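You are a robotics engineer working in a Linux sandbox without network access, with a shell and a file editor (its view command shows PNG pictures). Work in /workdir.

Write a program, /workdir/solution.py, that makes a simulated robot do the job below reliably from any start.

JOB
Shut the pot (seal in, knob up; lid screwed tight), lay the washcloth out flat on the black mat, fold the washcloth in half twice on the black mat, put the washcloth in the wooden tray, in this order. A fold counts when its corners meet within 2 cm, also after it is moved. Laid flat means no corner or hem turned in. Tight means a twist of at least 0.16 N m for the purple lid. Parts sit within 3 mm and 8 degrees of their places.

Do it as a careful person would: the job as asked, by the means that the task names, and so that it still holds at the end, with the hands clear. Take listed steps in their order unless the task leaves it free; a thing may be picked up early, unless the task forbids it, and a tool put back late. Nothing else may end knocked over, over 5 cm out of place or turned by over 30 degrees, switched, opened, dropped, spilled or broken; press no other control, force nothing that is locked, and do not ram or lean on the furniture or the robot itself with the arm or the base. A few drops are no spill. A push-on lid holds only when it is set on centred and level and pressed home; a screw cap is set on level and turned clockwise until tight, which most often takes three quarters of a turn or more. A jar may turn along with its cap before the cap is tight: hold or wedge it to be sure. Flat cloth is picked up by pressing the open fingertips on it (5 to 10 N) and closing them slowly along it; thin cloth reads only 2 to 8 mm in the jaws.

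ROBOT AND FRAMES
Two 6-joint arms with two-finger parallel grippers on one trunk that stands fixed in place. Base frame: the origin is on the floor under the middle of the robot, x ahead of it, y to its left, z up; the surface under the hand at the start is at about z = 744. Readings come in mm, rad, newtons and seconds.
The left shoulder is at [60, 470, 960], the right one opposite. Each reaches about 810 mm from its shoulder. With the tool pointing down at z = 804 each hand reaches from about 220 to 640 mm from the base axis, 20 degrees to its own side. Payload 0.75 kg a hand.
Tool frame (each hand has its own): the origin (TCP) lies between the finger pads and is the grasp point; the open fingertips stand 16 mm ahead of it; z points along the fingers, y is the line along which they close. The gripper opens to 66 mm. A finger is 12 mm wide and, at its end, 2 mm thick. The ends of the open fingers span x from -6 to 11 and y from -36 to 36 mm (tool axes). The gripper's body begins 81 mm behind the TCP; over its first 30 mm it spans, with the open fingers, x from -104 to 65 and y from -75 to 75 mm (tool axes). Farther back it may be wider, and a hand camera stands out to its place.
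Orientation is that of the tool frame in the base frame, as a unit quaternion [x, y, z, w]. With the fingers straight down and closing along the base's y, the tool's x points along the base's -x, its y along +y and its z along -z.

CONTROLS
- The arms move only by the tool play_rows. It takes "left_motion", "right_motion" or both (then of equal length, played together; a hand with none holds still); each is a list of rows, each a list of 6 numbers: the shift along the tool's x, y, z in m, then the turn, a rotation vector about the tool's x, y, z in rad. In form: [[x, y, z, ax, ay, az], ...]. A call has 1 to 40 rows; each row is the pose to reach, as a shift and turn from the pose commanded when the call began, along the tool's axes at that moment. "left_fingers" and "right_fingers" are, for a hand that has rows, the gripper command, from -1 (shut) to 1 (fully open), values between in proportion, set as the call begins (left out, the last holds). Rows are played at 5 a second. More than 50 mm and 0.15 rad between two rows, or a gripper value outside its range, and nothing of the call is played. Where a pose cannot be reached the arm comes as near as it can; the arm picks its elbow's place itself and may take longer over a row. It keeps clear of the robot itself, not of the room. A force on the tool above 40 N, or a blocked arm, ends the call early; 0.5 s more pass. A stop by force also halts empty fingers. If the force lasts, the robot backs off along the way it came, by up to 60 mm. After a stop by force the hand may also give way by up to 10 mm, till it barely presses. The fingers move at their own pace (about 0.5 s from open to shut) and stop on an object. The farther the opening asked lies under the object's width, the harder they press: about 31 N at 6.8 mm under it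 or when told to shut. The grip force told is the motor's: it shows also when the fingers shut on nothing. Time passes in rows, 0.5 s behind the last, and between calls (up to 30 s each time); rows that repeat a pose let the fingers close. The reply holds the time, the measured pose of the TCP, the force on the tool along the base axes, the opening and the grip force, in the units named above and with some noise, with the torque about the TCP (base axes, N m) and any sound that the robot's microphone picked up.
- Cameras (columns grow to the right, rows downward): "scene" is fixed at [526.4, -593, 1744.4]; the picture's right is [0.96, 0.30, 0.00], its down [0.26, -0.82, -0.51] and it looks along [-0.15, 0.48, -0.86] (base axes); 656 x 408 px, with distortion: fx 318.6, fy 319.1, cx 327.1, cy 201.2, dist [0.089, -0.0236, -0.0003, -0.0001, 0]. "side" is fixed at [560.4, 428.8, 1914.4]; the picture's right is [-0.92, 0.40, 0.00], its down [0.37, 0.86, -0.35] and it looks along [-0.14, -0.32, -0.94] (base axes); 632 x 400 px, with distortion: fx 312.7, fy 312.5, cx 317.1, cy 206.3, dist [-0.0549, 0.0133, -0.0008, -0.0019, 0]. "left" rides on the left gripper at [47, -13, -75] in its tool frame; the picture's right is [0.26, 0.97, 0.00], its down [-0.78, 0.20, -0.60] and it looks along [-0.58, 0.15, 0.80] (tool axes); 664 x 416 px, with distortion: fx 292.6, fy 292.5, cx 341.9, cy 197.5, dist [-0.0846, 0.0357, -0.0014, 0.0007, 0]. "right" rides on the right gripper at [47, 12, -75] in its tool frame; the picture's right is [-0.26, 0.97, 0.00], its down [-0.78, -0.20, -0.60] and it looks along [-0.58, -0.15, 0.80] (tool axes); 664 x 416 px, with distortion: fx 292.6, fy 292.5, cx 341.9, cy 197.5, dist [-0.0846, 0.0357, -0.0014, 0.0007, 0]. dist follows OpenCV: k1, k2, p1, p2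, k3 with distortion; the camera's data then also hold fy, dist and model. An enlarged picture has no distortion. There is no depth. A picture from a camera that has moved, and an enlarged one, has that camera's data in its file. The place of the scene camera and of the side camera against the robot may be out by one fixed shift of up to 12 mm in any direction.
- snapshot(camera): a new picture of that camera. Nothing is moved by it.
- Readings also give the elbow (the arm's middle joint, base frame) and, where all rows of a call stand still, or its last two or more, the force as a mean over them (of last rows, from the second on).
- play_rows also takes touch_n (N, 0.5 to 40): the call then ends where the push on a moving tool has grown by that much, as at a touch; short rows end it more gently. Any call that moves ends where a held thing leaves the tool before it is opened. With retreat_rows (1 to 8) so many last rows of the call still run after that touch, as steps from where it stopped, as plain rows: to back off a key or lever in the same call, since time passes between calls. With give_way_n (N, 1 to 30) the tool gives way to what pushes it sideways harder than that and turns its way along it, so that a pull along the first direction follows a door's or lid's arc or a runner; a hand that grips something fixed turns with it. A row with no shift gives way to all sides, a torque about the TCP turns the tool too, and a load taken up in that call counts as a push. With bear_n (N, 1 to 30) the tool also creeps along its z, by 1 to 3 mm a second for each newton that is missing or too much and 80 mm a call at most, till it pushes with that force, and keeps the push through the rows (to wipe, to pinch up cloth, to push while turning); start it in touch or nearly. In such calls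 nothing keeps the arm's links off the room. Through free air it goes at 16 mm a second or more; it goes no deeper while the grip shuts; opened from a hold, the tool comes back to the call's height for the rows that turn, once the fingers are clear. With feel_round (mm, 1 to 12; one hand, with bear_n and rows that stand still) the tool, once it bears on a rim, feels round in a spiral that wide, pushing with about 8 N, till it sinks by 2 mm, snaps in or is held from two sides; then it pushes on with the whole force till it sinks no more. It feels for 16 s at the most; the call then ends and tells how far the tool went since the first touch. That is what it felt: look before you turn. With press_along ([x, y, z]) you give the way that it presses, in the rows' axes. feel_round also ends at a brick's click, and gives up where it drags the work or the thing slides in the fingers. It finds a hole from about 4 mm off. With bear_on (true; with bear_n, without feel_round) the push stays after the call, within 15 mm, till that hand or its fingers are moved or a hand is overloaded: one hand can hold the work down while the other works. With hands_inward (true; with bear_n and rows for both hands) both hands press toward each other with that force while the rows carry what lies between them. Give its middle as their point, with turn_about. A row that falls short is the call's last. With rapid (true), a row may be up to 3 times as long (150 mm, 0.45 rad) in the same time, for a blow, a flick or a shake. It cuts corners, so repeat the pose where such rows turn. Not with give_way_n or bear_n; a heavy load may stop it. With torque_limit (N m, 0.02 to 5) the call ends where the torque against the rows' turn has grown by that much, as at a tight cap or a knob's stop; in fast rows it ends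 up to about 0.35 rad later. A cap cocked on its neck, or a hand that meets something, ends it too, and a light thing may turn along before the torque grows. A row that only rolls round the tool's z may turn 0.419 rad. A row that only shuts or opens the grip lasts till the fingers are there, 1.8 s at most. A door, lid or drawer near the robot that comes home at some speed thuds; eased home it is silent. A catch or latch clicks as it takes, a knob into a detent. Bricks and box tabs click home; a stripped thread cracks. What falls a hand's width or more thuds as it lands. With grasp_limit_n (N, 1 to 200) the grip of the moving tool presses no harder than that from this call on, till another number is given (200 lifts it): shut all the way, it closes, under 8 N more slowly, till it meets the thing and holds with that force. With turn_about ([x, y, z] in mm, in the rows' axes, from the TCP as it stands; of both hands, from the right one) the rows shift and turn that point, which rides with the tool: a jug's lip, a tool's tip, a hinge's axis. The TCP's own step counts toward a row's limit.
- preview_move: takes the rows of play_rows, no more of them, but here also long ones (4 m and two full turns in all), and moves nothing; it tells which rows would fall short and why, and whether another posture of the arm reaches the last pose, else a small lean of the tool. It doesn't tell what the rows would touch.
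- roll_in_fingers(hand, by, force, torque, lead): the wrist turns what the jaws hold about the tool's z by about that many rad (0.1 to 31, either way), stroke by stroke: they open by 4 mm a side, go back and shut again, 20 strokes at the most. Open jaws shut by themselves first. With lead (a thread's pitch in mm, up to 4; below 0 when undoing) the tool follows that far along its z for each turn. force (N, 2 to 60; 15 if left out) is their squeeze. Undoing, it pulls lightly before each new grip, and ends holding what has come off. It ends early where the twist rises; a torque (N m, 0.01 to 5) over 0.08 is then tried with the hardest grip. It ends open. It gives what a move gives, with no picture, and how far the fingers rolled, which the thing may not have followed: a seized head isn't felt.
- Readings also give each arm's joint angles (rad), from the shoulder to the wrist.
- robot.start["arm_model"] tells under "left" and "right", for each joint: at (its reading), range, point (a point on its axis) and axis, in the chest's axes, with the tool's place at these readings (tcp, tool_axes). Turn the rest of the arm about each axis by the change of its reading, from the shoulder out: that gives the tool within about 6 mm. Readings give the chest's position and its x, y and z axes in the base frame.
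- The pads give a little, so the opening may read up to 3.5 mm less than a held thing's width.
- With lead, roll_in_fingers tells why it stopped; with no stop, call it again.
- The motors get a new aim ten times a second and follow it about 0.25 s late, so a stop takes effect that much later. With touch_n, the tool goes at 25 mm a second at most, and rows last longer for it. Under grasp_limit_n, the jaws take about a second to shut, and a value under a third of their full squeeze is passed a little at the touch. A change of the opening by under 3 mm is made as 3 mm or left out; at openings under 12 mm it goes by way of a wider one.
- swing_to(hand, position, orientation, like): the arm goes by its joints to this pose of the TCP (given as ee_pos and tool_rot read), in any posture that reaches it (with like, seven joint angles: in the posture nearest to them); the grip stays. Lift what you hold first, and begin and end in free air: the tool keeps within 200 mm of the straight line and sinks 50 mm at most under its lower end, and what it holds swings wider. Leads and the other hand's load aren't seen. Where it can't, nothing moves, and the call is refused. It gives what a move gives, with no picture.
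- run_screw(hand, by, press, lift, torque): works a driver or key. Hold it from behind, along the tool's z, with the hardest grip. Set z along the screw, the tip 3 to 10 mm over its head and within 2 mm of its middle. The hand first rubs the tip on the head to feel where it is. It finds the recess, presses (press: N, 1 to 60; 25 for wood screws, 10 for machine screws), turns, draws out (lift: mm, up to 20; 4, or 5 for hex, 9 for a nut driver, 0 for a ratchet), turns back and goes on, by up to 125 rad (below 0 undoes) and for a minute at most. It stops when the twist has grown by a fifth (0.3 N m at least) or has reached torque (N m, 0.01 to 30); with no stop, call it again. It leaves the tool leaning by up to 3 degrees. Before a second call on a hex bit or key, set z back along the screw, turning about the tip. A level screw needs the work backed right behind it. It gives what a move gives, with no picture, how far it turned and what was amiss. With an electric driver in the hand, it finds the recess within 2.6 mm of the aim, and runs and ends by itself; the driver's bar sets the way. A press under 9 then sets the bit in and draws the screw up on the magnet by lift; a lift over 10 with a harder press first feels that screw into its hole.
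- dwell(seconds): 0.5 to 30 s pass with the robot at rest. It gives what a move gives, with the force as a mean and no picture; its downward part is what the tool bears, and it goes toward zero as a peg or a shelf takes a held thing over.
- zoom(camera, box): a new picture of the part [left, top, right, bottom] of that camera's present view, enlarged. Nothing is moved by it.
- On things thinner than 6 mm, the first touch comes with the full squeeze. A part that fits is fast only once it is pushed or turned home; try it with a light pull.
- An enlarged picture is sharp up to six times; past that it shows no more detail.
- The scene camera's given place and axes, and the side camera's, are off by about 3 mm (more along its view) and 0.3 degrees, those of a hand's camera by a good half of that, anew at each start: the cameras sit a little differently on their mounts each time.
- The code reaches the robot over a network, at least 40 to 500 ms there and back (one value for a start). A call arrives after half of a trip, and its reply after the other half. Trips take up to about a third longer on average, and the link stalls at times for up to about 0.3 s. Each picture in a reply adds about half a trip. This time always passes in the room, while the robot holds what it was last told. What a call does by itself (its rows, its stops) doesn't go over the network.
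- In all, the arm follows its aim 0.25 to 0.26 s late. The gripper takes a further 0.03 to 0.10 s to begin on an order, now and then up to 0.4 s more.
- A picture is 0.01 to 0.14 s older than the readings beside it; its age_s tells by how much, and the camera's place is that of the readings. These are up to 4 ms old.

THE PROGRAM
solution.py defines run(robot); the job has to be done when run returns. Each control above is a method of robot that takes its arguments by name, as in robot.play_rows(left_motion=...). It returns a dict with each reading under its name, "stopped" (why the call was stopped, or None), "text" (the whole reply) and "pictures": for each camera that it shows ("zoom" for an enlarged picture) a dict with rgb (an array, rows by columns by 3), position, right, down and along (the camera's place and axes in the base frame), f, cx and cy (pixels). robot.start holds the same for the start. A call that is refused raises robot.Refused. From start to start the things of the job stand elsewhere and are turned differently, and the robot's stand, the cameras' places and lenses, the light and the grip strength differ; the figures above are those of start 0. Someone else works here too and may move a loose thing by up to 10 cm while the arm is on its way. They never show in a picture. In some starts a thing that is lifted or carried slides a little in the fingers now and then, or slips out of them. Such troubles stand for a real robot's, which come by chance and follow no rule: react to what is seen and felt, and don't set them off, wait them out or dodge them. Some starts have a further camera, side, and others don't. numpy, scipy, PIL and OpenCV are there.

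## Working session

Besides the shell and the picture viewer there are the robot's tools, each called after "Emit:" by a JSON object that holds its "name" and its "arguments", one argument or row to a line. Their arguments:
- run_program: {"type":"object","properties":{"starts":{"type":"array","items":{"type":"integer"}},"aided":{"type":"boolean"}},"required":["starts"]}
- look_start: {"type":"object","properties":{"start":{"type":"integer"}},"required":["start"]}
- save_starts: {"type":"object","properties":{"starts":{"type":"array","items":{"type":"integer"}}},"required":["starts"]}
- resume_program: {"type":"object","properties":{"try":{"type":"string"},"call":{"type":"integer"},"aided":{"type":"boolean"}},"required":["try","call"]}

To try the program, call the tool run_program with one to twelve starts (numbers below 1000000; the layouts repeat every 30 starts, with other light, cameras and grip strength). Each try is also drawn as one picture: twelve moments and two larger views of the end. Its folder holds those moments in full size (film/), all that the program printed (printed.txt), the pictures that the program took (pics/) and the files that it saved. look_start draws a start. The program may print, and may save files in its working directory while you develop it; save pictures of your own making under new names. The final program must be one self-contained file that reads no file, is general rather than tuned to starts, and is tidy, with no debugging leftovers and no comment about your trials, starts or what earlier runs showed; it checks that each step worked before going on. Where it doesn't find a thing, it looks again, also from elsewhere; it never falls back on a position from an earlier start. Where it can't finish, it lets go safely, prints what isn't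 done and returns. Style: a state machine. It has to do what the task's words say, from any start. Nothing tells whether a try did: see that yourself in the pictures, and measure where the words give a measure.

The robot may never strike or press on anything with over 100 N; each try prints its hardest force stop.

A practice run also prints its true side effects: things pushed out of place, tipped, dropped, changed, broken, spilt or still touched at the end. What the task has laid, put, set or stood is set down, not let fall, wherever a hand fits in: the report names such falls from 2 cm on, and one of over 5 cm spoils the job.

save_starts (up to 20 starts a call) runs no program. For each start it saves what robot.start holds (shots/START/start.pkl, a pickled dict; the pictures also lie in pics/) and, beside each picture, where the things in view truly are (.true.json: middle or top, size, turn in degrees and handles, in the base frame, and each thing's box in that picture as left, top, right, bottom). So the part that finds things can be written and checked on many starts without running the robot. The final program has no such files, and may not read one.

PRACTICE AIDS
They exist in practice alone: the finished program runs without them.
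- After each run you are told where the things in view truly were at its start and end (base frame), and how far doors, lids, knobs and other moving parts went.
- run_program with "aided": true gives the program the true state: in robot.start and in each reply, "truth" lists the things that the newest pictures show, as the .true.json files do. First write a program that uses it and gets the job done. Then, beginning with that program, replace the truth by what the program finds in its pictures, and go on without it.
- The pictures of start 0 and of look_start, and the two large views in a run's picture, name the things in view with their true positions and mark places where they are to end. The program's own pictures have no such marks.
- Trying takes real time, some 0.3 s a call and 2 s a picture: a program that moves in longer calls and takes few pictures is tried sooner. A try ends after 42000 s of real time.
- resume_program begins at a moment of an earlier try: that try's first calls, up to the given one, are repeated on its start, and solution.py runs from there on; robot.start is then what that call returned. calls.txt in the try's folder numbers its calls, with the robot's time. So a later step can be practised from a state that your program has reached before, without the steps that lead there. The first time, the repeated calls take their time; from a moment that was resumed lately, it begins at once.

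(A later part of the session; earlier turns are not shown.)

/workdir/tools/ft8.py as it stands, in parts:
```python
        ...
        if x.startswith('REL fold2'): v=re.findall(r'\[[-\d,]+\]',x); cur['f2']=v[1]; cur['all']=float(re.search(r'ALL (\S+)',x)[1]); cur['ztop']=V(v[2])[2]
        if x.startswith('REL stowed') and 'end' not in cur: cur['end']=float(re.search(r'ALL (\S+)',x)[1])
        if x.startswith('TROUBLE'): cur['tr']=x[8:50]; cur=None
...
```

View /workdir/viz/e1.png

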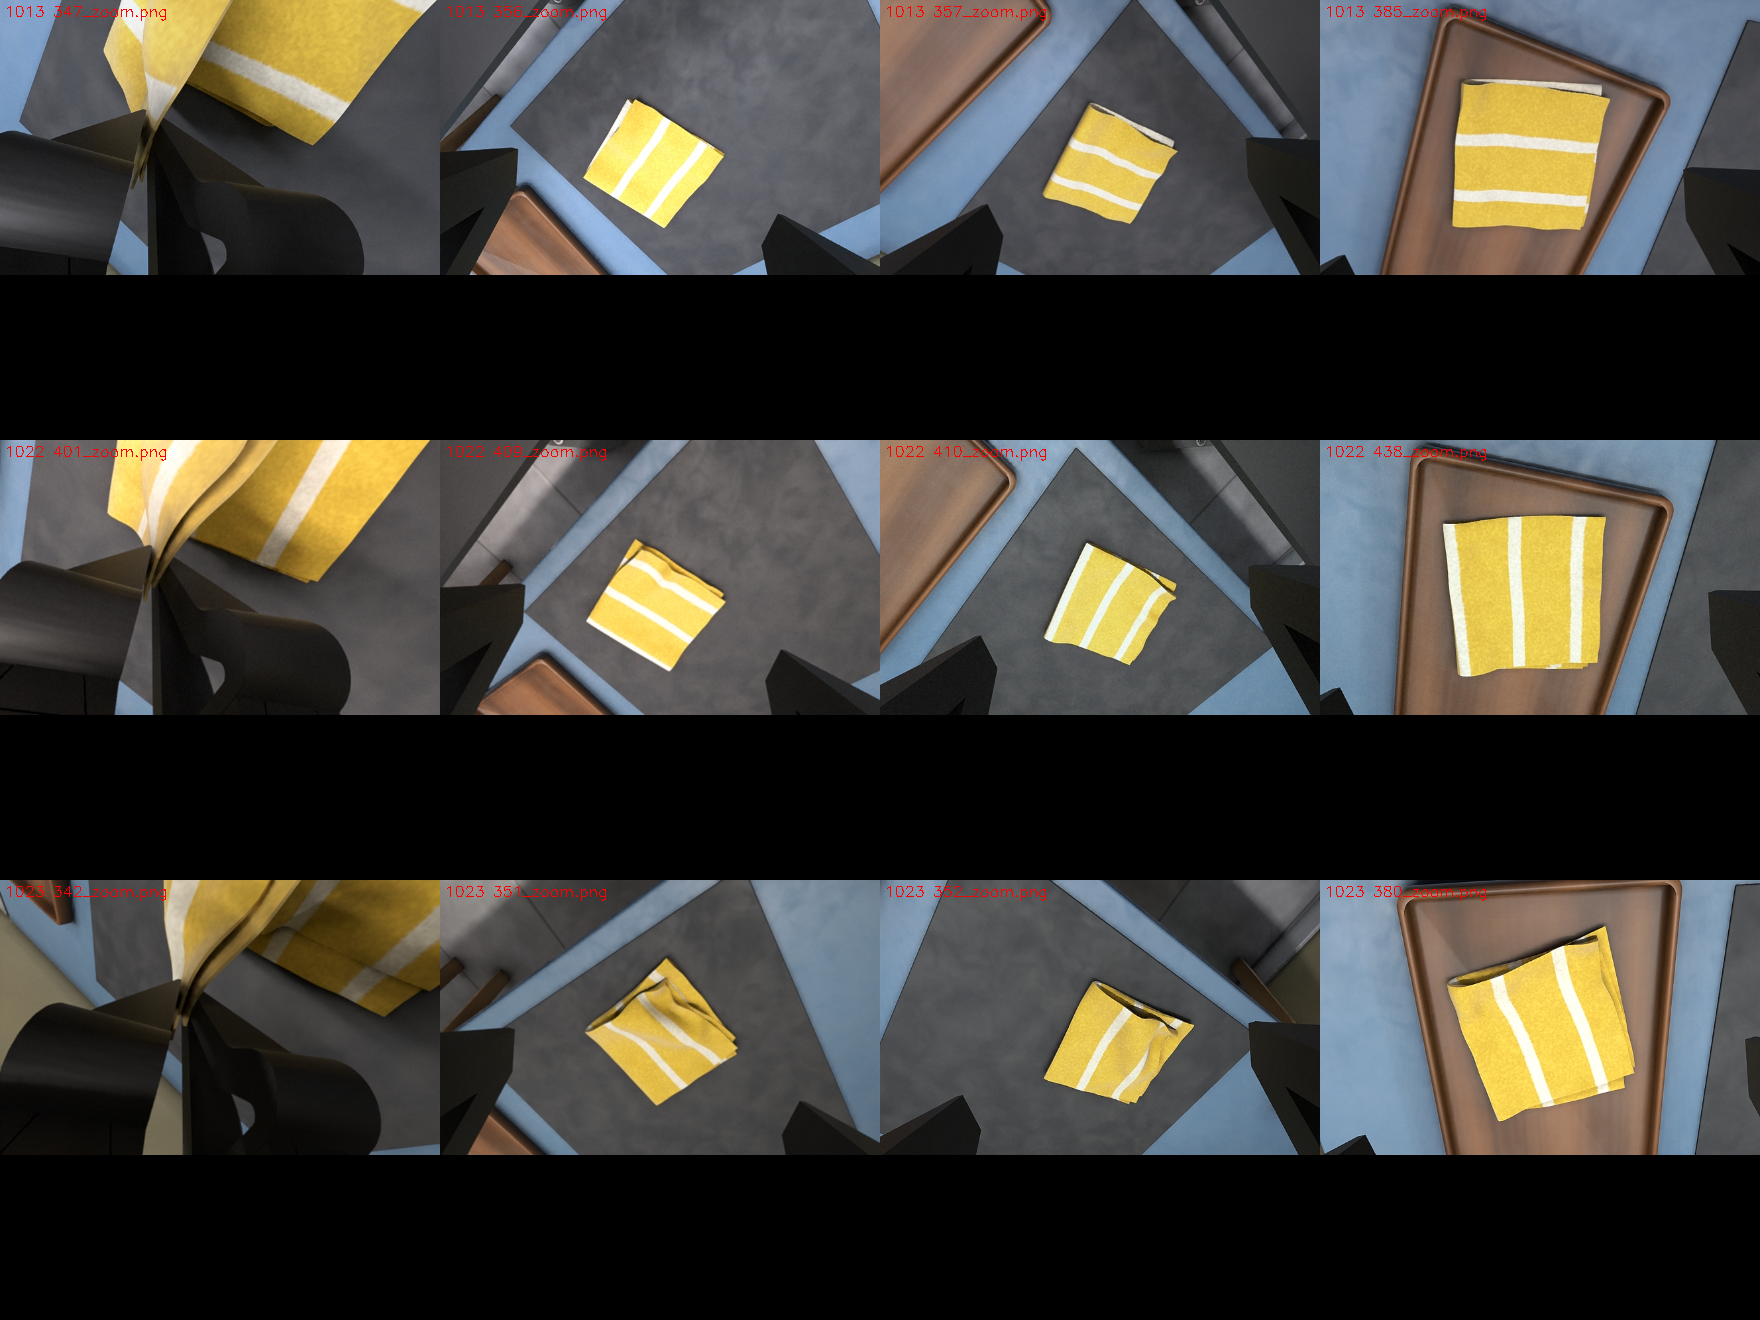

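```bash
cd /workdir && for r in 220 221 222 223 224 234 243 246; do for d in runs/${r}_*; do [ -f $d/log.txt ] && grep -h -A3 -E "REL stowed" $d/log.txt | grep -E "REL stowed|SLIP" | tr '\n' ' ' | sed "s|^|$(basename $d) |" | sed 's/\[[0-9]* [0-9]*s\]//g' | sed 's/REL stowed/\n    /g' | cut -c1-220; echo; done; done 2>/dev/null | grep -v '^$' | head -150; grep -n "def rel" -A25 src/dev.py
```

```text
220_start120  
     BR [508,-304,5] TR-BR [-8,9,4] BL [512,-297,16] TL-BL [4,-5,-13] BL-BR [4,7,11] ALL 18.5 xy 17.5 
220_start123  
     BR [562,-315,3] TR-BR [-7,10,1] BL [561,-308,10] TL-BL [2,-2,-6] BL-BR [-1,7,7] ALL 12.2 xy 12.2 
220_start124  
     BR [552,-337,3] TR-BR [-3,3,1] BL [548,-329,9] TL-BL [-1,1,-6] BL-BR [-4,8,6] ALL 10.8 xy 10.3 
220_start125  
     BR [693,-291,3] TR-BR [-5,22,2] BL [701,-292,8] TL-BL [-5,12,-4] BL-BR [8,-1,5] ALL 26.6 xy 26.4  
     BR [695,-292,3] TR-BR [-9,11,2] BL [699,-287,9] TL-BL [-1,-1,-4] BL-BR [4,5,6] ALL 14.9 xy 14.3 
220_start126  
     BR [510,-340,4] TR-BR [-4,1,2] BL [513,-332,12] TL-BL [-1,3,-4] BL-BR [3,8,8] ALL 11.9 xy 11.7 
220_start128  
     BR [507,-314,4] TR-BR [-2,10,3] BL [503,-301,19] TL-BL [0,1,-11] BL-BR [-4,13,15] ALL 20.2 xy 14.6 
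220_start129  
     BR [549,-248,3] TR-BR [-1,9,3] BL [551,-241,8] TL-BL [1,1,-1] BL-BR [2,7,5] ALL 9.5 xy 9.1 
220_start132  
     BR [605,-316,4] TR-BR [-10,11,0] BL [602,-306,9] TL-BL [0,-1,-3] BL-BR [-3,10,5] ALL 14.9 xy 14.9 
220_start133  
     BR [507,-305,3] TR-BR [-2,16,0] BL [506,-289,6] TL-BL [-1,1,-2] BL-BR [-1,16,3] ALL 17.1 xy 17.1 
220_start134  
     BR [481,-290,3] TR-BR [1,6,2] BL [482,-283,9] TL-BL [-2,1,-3] BL-BR [1,7,6] ALL 9.3 xy 8.1 
220_start135  
     BR [575,-267,3] TR-BR [1,4,1] BL [579,-261,11] TL-BL [0,2,-6] BL-BR [4,6,8] ALL 10.8 xy 8.9 
220_start137  
     BR [545,-326,3] TR-BR [-7,14,0] BL [544,-315,11] TL-BL [0,-1,-6] BL-BR [-1,11,8] ALL 15.7 xy 15.7 
221_start140  
     BR [484,-296,3] TR-BR [1,13,0] BL [493,-283,10] TL-BL [-3,1,-6] BL-BR [9,13,7] ALL 17.3 xy 15.8 
221_start141  
     BR [594,-319,3] TR-BR [0,5,2] BL [585,-308,16] TL-BL [-2,0,-13] BL-BR [-9,11,13] ALL 19.3 xy 15.6 
221_start142  
     BR [587,-345,3] TR-BR [0,8,1] BL [582,-332,11] TL-BL [-5,3,-6] BL-BR [-5,13,8] ALL 19.0 xy 18.9 
221_start143  
     BR [482,-252,3] TR-BR [1,5,2] BL [489,-248,7] TL-BL [2,2,-3] BL-BR [7,4,4] ALL 10.9 xy 10.8  
     BR [469,-262,5] TR-BR [11,29,3] BL [489,-250,14] TL-BL [-8,19,-5] BL-BR [20,12,9] ALL 33.5 xy 33.2  
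     BR [479,-266,9] TR-BR [12,8,5] BL [488,-254,19] TL-BL [-3,4,-7] BL-BR [9,12,10] ALL 18.0 xy 17.1 
221_start144  
     BR [548,-237,3] TR-BR [-4,9,2] BL [553,-232,12] TL-BL [0,-1,-4] BL-BR [5,5,9] ALL 12.1 xy 10.3 
221_start145  
     BR [561,-316,3] TR-BR [-6,6,3] BL [563,-310,12] TL-BL [0,1,-6] BL-BR [2,6,9] ALL 11.0 xy 8.5 
221_start146  
     BR [597,-343,3] TR-BR [0,3,5] BL [603,-337,13] TL-BL [-2,0,-4] BL-BR [6,6,10] ALL 13.1 xy 8.5 
221_start147  
     BR [651,-325,3] TR-BR [0,32,2] BL [660,-328,3] TL-BL [-8,33,3] BL-BR [9,-3,0] ALL 36.2 xy 36.1  
     BR [633,-321,3] TR-BR [-5,11,4] BL [635,-315,8] TL-BL [1,3,-2] BL-BR [2,6,5] ALL 12.7 xy 12.1 
221_start148  
     BR [502,-234,5] TR-BR [-19,6,3] BL [508,-249,5] TL-BL [-10,7,1] BL-BR [6,-15,0] ALL 32.8 xy 32.6  
     BR [512,-250,3] TR-BR [-14,12,7] BL [511,-259,18] TL-BL [-1,9,-13] BL-BR [-1,-9,15] ALL 26.0 xy 24.7  
     BR [544,-272,3] TR-BR [-2,9,2] BL [543,-264,14] TL-BL [3,-1,-8] BL-BR [-1,8,11] ALL 13.6 xy 9.2 
221_start149  
     BR [512,-313,3] TR-BR [-4,9,3] BL [515,-305,11] TL-BL [-2,-1,-4] BL-BR [3,8,8] ALL 11.7 xy 9.8 
221_start151  
     BR [610,-340,3] TR-BR [-11,7,8] BL [598,-332,15] TL-BL [2,0,-1] BL-BR [-12,8,12] ALL 18.8 xy 14.4 
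221_start152  
     BR [534,-272,6] TR-BR [-2,9,-1] BL [530,-255,12] TL-BL [0,-1,-8] BL-BR [-4,17,6] ALL 18.5 xy 17.5 
222_start147  
     BR [627,-327,3] TR-BR [-1,18,0] BL [628,-310,6] TL-BL [0,2,-2] BL-BR [1,17,3] ALL 19.1 xy 19.0 
223_start148  
     BR [547,-279,3] TR-BR [-8,8,2] BL [547,-277,5] TL-BL [1,-2,0] BL-BR [0,2,2] ALL 12.0 xy 12.0 
224_start153  
     BR [570,-312,3] TR-BR [-7,7,1] BL [575,-308,7] TL-BL [-2,0,-1] BL-BR [5,4,4] ALL 12.7 xy 12.4 
224_start154  
     BR [566,-344,3] TR-BR [-4,5,1] BL [559,-333,8] TL-BL [1,-1,-3] BL-BR [-7,11,5] ALL 14.0 xy 13.0 
224_start155  
     BR [684,-288,3] TR-BR [-4,12,1] BL [690,-280,6] TL-BL [-2,0,-3] BL-BR [6,8,3] ALL 12.7 xy 12.6 
224_start156  
     BR [537,-341,3] TR-BR [-15,14,2] BL [528,-327,8] TL-BL [-3,-2,-1] BL-BR [-9,14,5] ALL 20.6 xy 20.5 
224_start157  
     BR [563,-312,3] TR-BR [-3,3,1] BL [557,-309,22] TL-BL [1,3,-18] BL-BR [-6,3,19] ALL 20.1 xy 7.8 
224_start158  
     BR [507,-319,3] TR-BR [-3,4,1] BL [507,-308,6] TL-BL [-1,-2,-1] BL-BR [0,11,3] ALL 11.4 xy 11.0 
224_start159  
     BR [529,-252,5] TR-BR [-24,20,5] BL [521,-238,7] TL-BL [-1,8,-3] BL-BR [-8,14,2] ALL 31.6 xy 31.2 
224_start160  
     BR [627,-346,3] TR-BR [-2,4,1] BL [626,-335,8] TL-BL [1,-2,-2] BL-BR [-1,11,5] ALL 12.1 xy 11.0 
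224_start162  
     BR [589,-314,3] TR-BR [-18,9,5] BL [583,-308,9] TL-BL [-1,2,-3] BL-BR [-6,6,6] ALL 20.7 xy 20.1 
224_start163  
     BR [524,-306,3] TR-BR [0,9,2] BL [525,-293,9] TL-BL [0,1,-3] BL-BR [1,13,6] ALL 14.4 xy 14.0 
224_start164  
     BR [482,-299,3] TR-BR [-4,7,1] BL [487,-292,4] TL-BL [-2,3,-1] BL-BR [5,7,1] ALL 10.4 xy 10.4 
234_start165  
     BR [591,-273,6] TR-BR [-2,2,2] BL [596,-269,15] TL-BL [0,2,-7] BL-BR [5,4,9] ALL 11.0 xy 8.1  
     BR [588,-277,5] TR-BR [-1,2,1] BL [594,-273,14] TL-BL [0,2,-8] BL-BR [6,4,9] ALL 11.5 xy 8.5 
234_start166  
     BR [555,-324,3] TR-BR [1,0,2] BL [563,-326,7] TL-BL [0,3,-2] BL-BR [8,-2,4] ALL 9.2 xy 8.2  
     BR [554,-328,3] TR-BR [1,1,2] BL [561,-329,7] TL-BL [1,2,-2] BL-BR [7,-1,4] ALL 8.3 xy 8.1 
234_start167  
     BR [529,-317,3] TR-BR [-3,4,1] BL [530,-307,5] TL-BL [1,0,-2] BL-BR [1,10,2] ALL 10.2 xy 10.2  
     BR [526,-321,3] TR-BR [-3,5,1] BL [528,-311,5] TL-BL [0,0,-2] BL-BR [2,10,2] ALL 10.4 xy 10.2 
234_start168  
     BR [513,-279,6] TR-BR [-4,17,-3] BL [523,-250,9] TL-BL [-2,4,1] BL-BR [10,29,3] ALL 34.2 xy 34.0  
     BR [510,-259,3] TR-BR [-8,14,9] BL [505,-251,19] TL-BL [1,3,-7] BL-BR [-5,8,16] ALL 18.6 xy 16.1  
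     BR [506,-265,3] TR-BR [-8,15,8] BL [501,-257,18] TL-BL [1,3,-7] BL-BR [-5,8,15] ALL 18.8 xy 17.0 
234_start169  
     BR [495,-351,3] TR-BR [-3,13,0] BL [502,-343,9] TL-BL [1,2,-6] BL-BR [7,8,6] ALL 13.3 xy 13.3  
     BR [490,-357,3] TR-BR [-2,13,0] BL [498,-350,8] TL-BL [1,3,-5] BL-BR [8,7,5] ALL 13.5 xy 13.5 
234_start170  
     BR [487,-280,3] TR-BR [1,9,2] BL [491,-269,9] TL-BL [0,0,-3] BL-BR [4,11,6] ALL 13.2 xy 11.7  
     BR [481,-285,3] TR-BR [1,9,2] BL [485,-274,9] TL-BL [0,0,-3] BL-BR [4,11,6] ALL 13.2 xy 11.7 
234_start171  
     BR [584,-323,3] TR-BR [-2,3,2] BL [584,-311,12] TL-BL [-1,-2,-7] BL-BR [0,12,9] ALL 15.0 xy 12.0  
     BR [580,-325,3] TR-BR [-3,2,2] BL [579,-314,11] TL-BL [0,-2,-6] BL-BR [-1,11,8] ALL 13.6 xy 11.0 
234_start174  
     BR [545,-241,3] TR-BR [0,10,0] BL [549,-230,8] TL-BL [-2,0,-4] BL-BR [4,11,5] ALL 12.7 xy 11.7  
     BR [539,-246,3] TR-BR [-1,10,0] BL [542,-236,8] TL-BL [-2,1,-4] BL-BR [3,10,5] ALL 11.6 xy 11.0 
234_start175  
     BR [579,-359,3] TR-BR [-1,2,1] BL [588,-348,6] TL-BL [-2,13,-3] BL-BR [9,11,3] ALL 25.0 xy 25.0  
     BR [578,-361,3] TR-BR [-1,3,1] BL [587,-349,5] TL-BL [-2,12,-2] BL-BR [9,12,2] ALL 25.0 xy 25.0 
234_start191  
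     BR [519,-311,3] TR-BR [-10,16,0] BL [525,-310,6] TL-BL [-14,16,-2] BL-BR [6,1,3] ALL 22.1 xy 21.9  
     BR [517,-322,3] TR-BR [-1,5,1] BL [518,-313,10] TL-BL [3,3,-6] BL-BR [1,9,7] ALL 12.7 xy 12.6  
     BR [514,-327,3] TR-BR [-2,5,1] BL [514,-317,9] TL-BL [3,2,-6] BL-BR [0,10,6] ALL 12.4 xy 12.4 
243_start223  
     BR [516,-275,3] TR-BR [0,3,1] BL [520,-274,8] TL-BL [-1,3,-2] BL-BR [4,1,5] ALL 6.5 xy 5.0 
243_start224  
     BR [477,-277,3] TR-BR [-2,7,1] BL [476,-266,7] TL-BL [0,5,-2] BL-BR [-1,11,4] ALL 16.2 xy 16.0 
243_start225  
     BR [572,-249,3] TR-BR [-3,1,5] BL [577,-248,13] TL-BL [0,2,-2] BL-BR [5,1,10] ALL 11.2 xy 8.2 
243_start226  
     BR [566,-334,4] TR-BR [-15,14,2] BL [544,-335,8] TL-BL [15,12,-2] BL-BR [-22,-1,4] ALL 22.4 xy 22.0 
243_start227  
     BR [510,-296,3] TR-BR [-1,2,6] BL [507,-292,11] TL-BL [-1,4,-1] BL-BR [-3,4,8] ALL 11.4 xy 8.9 
243_start228  
     BR [475,-254,3] TR-BR [-3,2,1] BL [484,-251,15] TL-BL [-1,2,-12] BL-BR [9,3,12] ALL 16.3 xy 12.0 
243_start229  
     BR [490,-327,3] TR-BR [-4,3,2] BL [484,-316,12] TL-BL [0,0,-6] BL-BR [-6,11,9] ALL 15.4 xy 12.5 
243_start230  
     BR [481,-274,3] TR-BR [-3,3,1] BL [480,-264,7] TL-BL [-2,-1,-2] BL-BR [-1,10,4] ALL 10.8 xy 10.0 
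243_start231  
     BR [582,-318,8] TR-BR [-22,-16,-3] BL [571,-315,30] TL-BL [0,11,-12] BL-BR [-11,3,22] ALL 34.5 xy 32.0 
243_start232  
     BR [576,-331,3] TR-BR [-2,6,1] BL [565,-325,26] TL-BL [9,5,-20] BL-BR [-11,6,23] ALL 26.2 xy 12.5 
243_start233  
     BR [481,-235,3] TR-BR [-12,13,3] BL [480,-230,8] TL-BL [-1,5,-2] BL-BR [-1,5,5] ALL 17.9 xy 17.7 
246_start234  
     BR [526,-238,3] TR-BR [-5,7,1] BL [514,-227,14] TL-BL [7,3,-9] BL-BR [-12,11,11] ALL 19.6 xy 16.3 
246_start235  
     BR [571,-326,3] TR-BR [0,1,4] BL [561,-316,16] TL-BL [4,2,-12] BL-BR [-10,10,13] ALL 19.2 xy 14.1 
246_start236  
     BR [586,-342,7] TR-BR [-6,8,1] BL [582,-335,12] TL-BL [-1,4,-2] BL-BR [-4,7,5] ALL 12.4 xy 12.1 
246_start237  
     BR [631,-295,3] TR-BR [-6,10,0] BL [622,-285,11] TL-BL [-2,1,-5] BL-BR [-9,10,8] ALL 15.8 xy 15.6 
246_start238  
     BR [540,-249,3] TR-BR [-6,8,2] BL [538,-241,12] TL-BL [-3,1,-6] BL-BR [-2,8,9] ALL 12.2 xy 10.3 
246_start239  
     BR [508,-289,3] TR-BR [-3,4,0] BL [513,-284,8] TL-BL [-2,-1,-3] BL-BR [5,5,5] ALL 9.5 xy 8.1 
246_start240  
     BR [502,-291,3] TR-BR [-3,6,4] BL [501,-283,13] TL-BL [-3,5,-5] BL-BR [-1,8,10] ALL 14.5 xy 13.6 
246_start241  
     BR [600,-319,4] TR-BR [-2,2,2] BL [597,-314,8] TL-BL [-1,1,-1] BL-BR [-3,5,4] ALL 7.8 xy 7.2 
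88:def rel(rig, what):  # DEV
89-    if 'washcloth' not in TRUTH or not PARAMS.get('peek'): return  # DEV
90-    rig.look('scene', [300, 180, 360, 220]); c = true_corners(rig) - [0, 0, MAT_Z]  # DEV
91-    if not hasattr(rig, 'order') or what == 'flat':  # DEV
92-        if what != 'flat': return  # DEV
93-        m = c.mean(0); rig.order = [int(np.argmax((c - m)[:, :2] @ d)) for d in ([1, -1], [-1, -1], [-1, 1], [1, 1])]  # DEV
94-    c = c[rig.order]; r = lambda v: str(v.round().astype(int).tolist()).replace(' ', ''); d = np.linalg.norm(c[:, None] - c, axis=2)  # DEV
95-    if what == 'flat' or d[0, 1] < 80: log('REL', what, *(rig.order if what == 'flat' else ()), 'BR', r(c[0]), 'TR-BR', r(c[1] - c[0]), 'BL', r(c[3]), 'TL-BL', r(c[2] - c[3]), *(('BL-BR', r(c[3] - c[0]), 'ALL %.1f' % d.max(), 'xy %.1f' % np.linalg.norm(c[:, None, :2] - c[:, :2], axis=2).max()) if d.max() < 100 else ()))  # DEV
96-def shots(rig, name, places, half=45):  # DEV
97-    if not PARAMS.get('peek'): return  # DEV
98-    boxes = [np.array([[p[0] + a * half, p[1] + b * half, z] for a in (-1, 1) for b in (-1, 1) for z in (744, 770)]) for p in places]  # DEV
99-    dump(name, np.hstack([cv2.resize(rig.look_at('scene', box).rgb[:, 120:540], (250, 247)) for box in boxes]))  # DEV
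100-def corner_shots(cloth, cameras, z):  # DEV
101-    rig = cloth.rig; c = cloth.sheet.far_left; box = at_height(Plan(c.place + 45 * c.inward, 70, 10).xy.reshape(-1, 2), z)  # DEV
102-    ps = [rig.look_at(camera, box) for camera in cameras]; log('CORNER', [p.number for p in ps], c.place, z)  # DEV
103-def enter_state(job, state):  # DEV
104-    log('STATE', state, job.entered[state] + 1)  # DEV
105-    if state in ('look_into_pot', 'press_seal', 'centre_seal', 'set_lid_on', 'turn_lid') or (state == 'find_cloth' and not job.entered[state]):  # DEV
106-        for n in ('body butter pot', 'white seal', 'purple lid'):  # DEV
107-            if n in TRUTH: t = TRUTH[n]; log('  T', n[-4:], t.get('centre'), 'yaw', t.get('yaw'), 'tilt', t.get('tilt'), t.get('foot_top_z'))  # DEV
108-    if state in PARAMS.get('halt_at', ()) and _DEV.get('begun') or _DEV['t'] - _DEV['t_first'] > PARAMS.get('halt_time', 1e9): raise Halt(state)  # DEV
109-    _DEV['begun'] = True  # DEV
110-    if PARAMS.get('checkpoints') and state not in ('survey', 'look_into_pot', 'press_seal', 'judge_cloth', 'look_into_tray', 'turn_lid'): ck(job, state)  # DEV
111-def ck(job, state):  # DEV
112-    r = job.rig.call('dwell', seconds=0.5); name = '%03d_%s' % (_DEV['calls'], state); checkpoint(name, (job, state))  # DEV
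113-    open('ck.idx', 'a').write(repr((name, r['time'], list(r['left_ee_pos']) + list(r['right_ee_pos']))) + '\n')  # DEV
```

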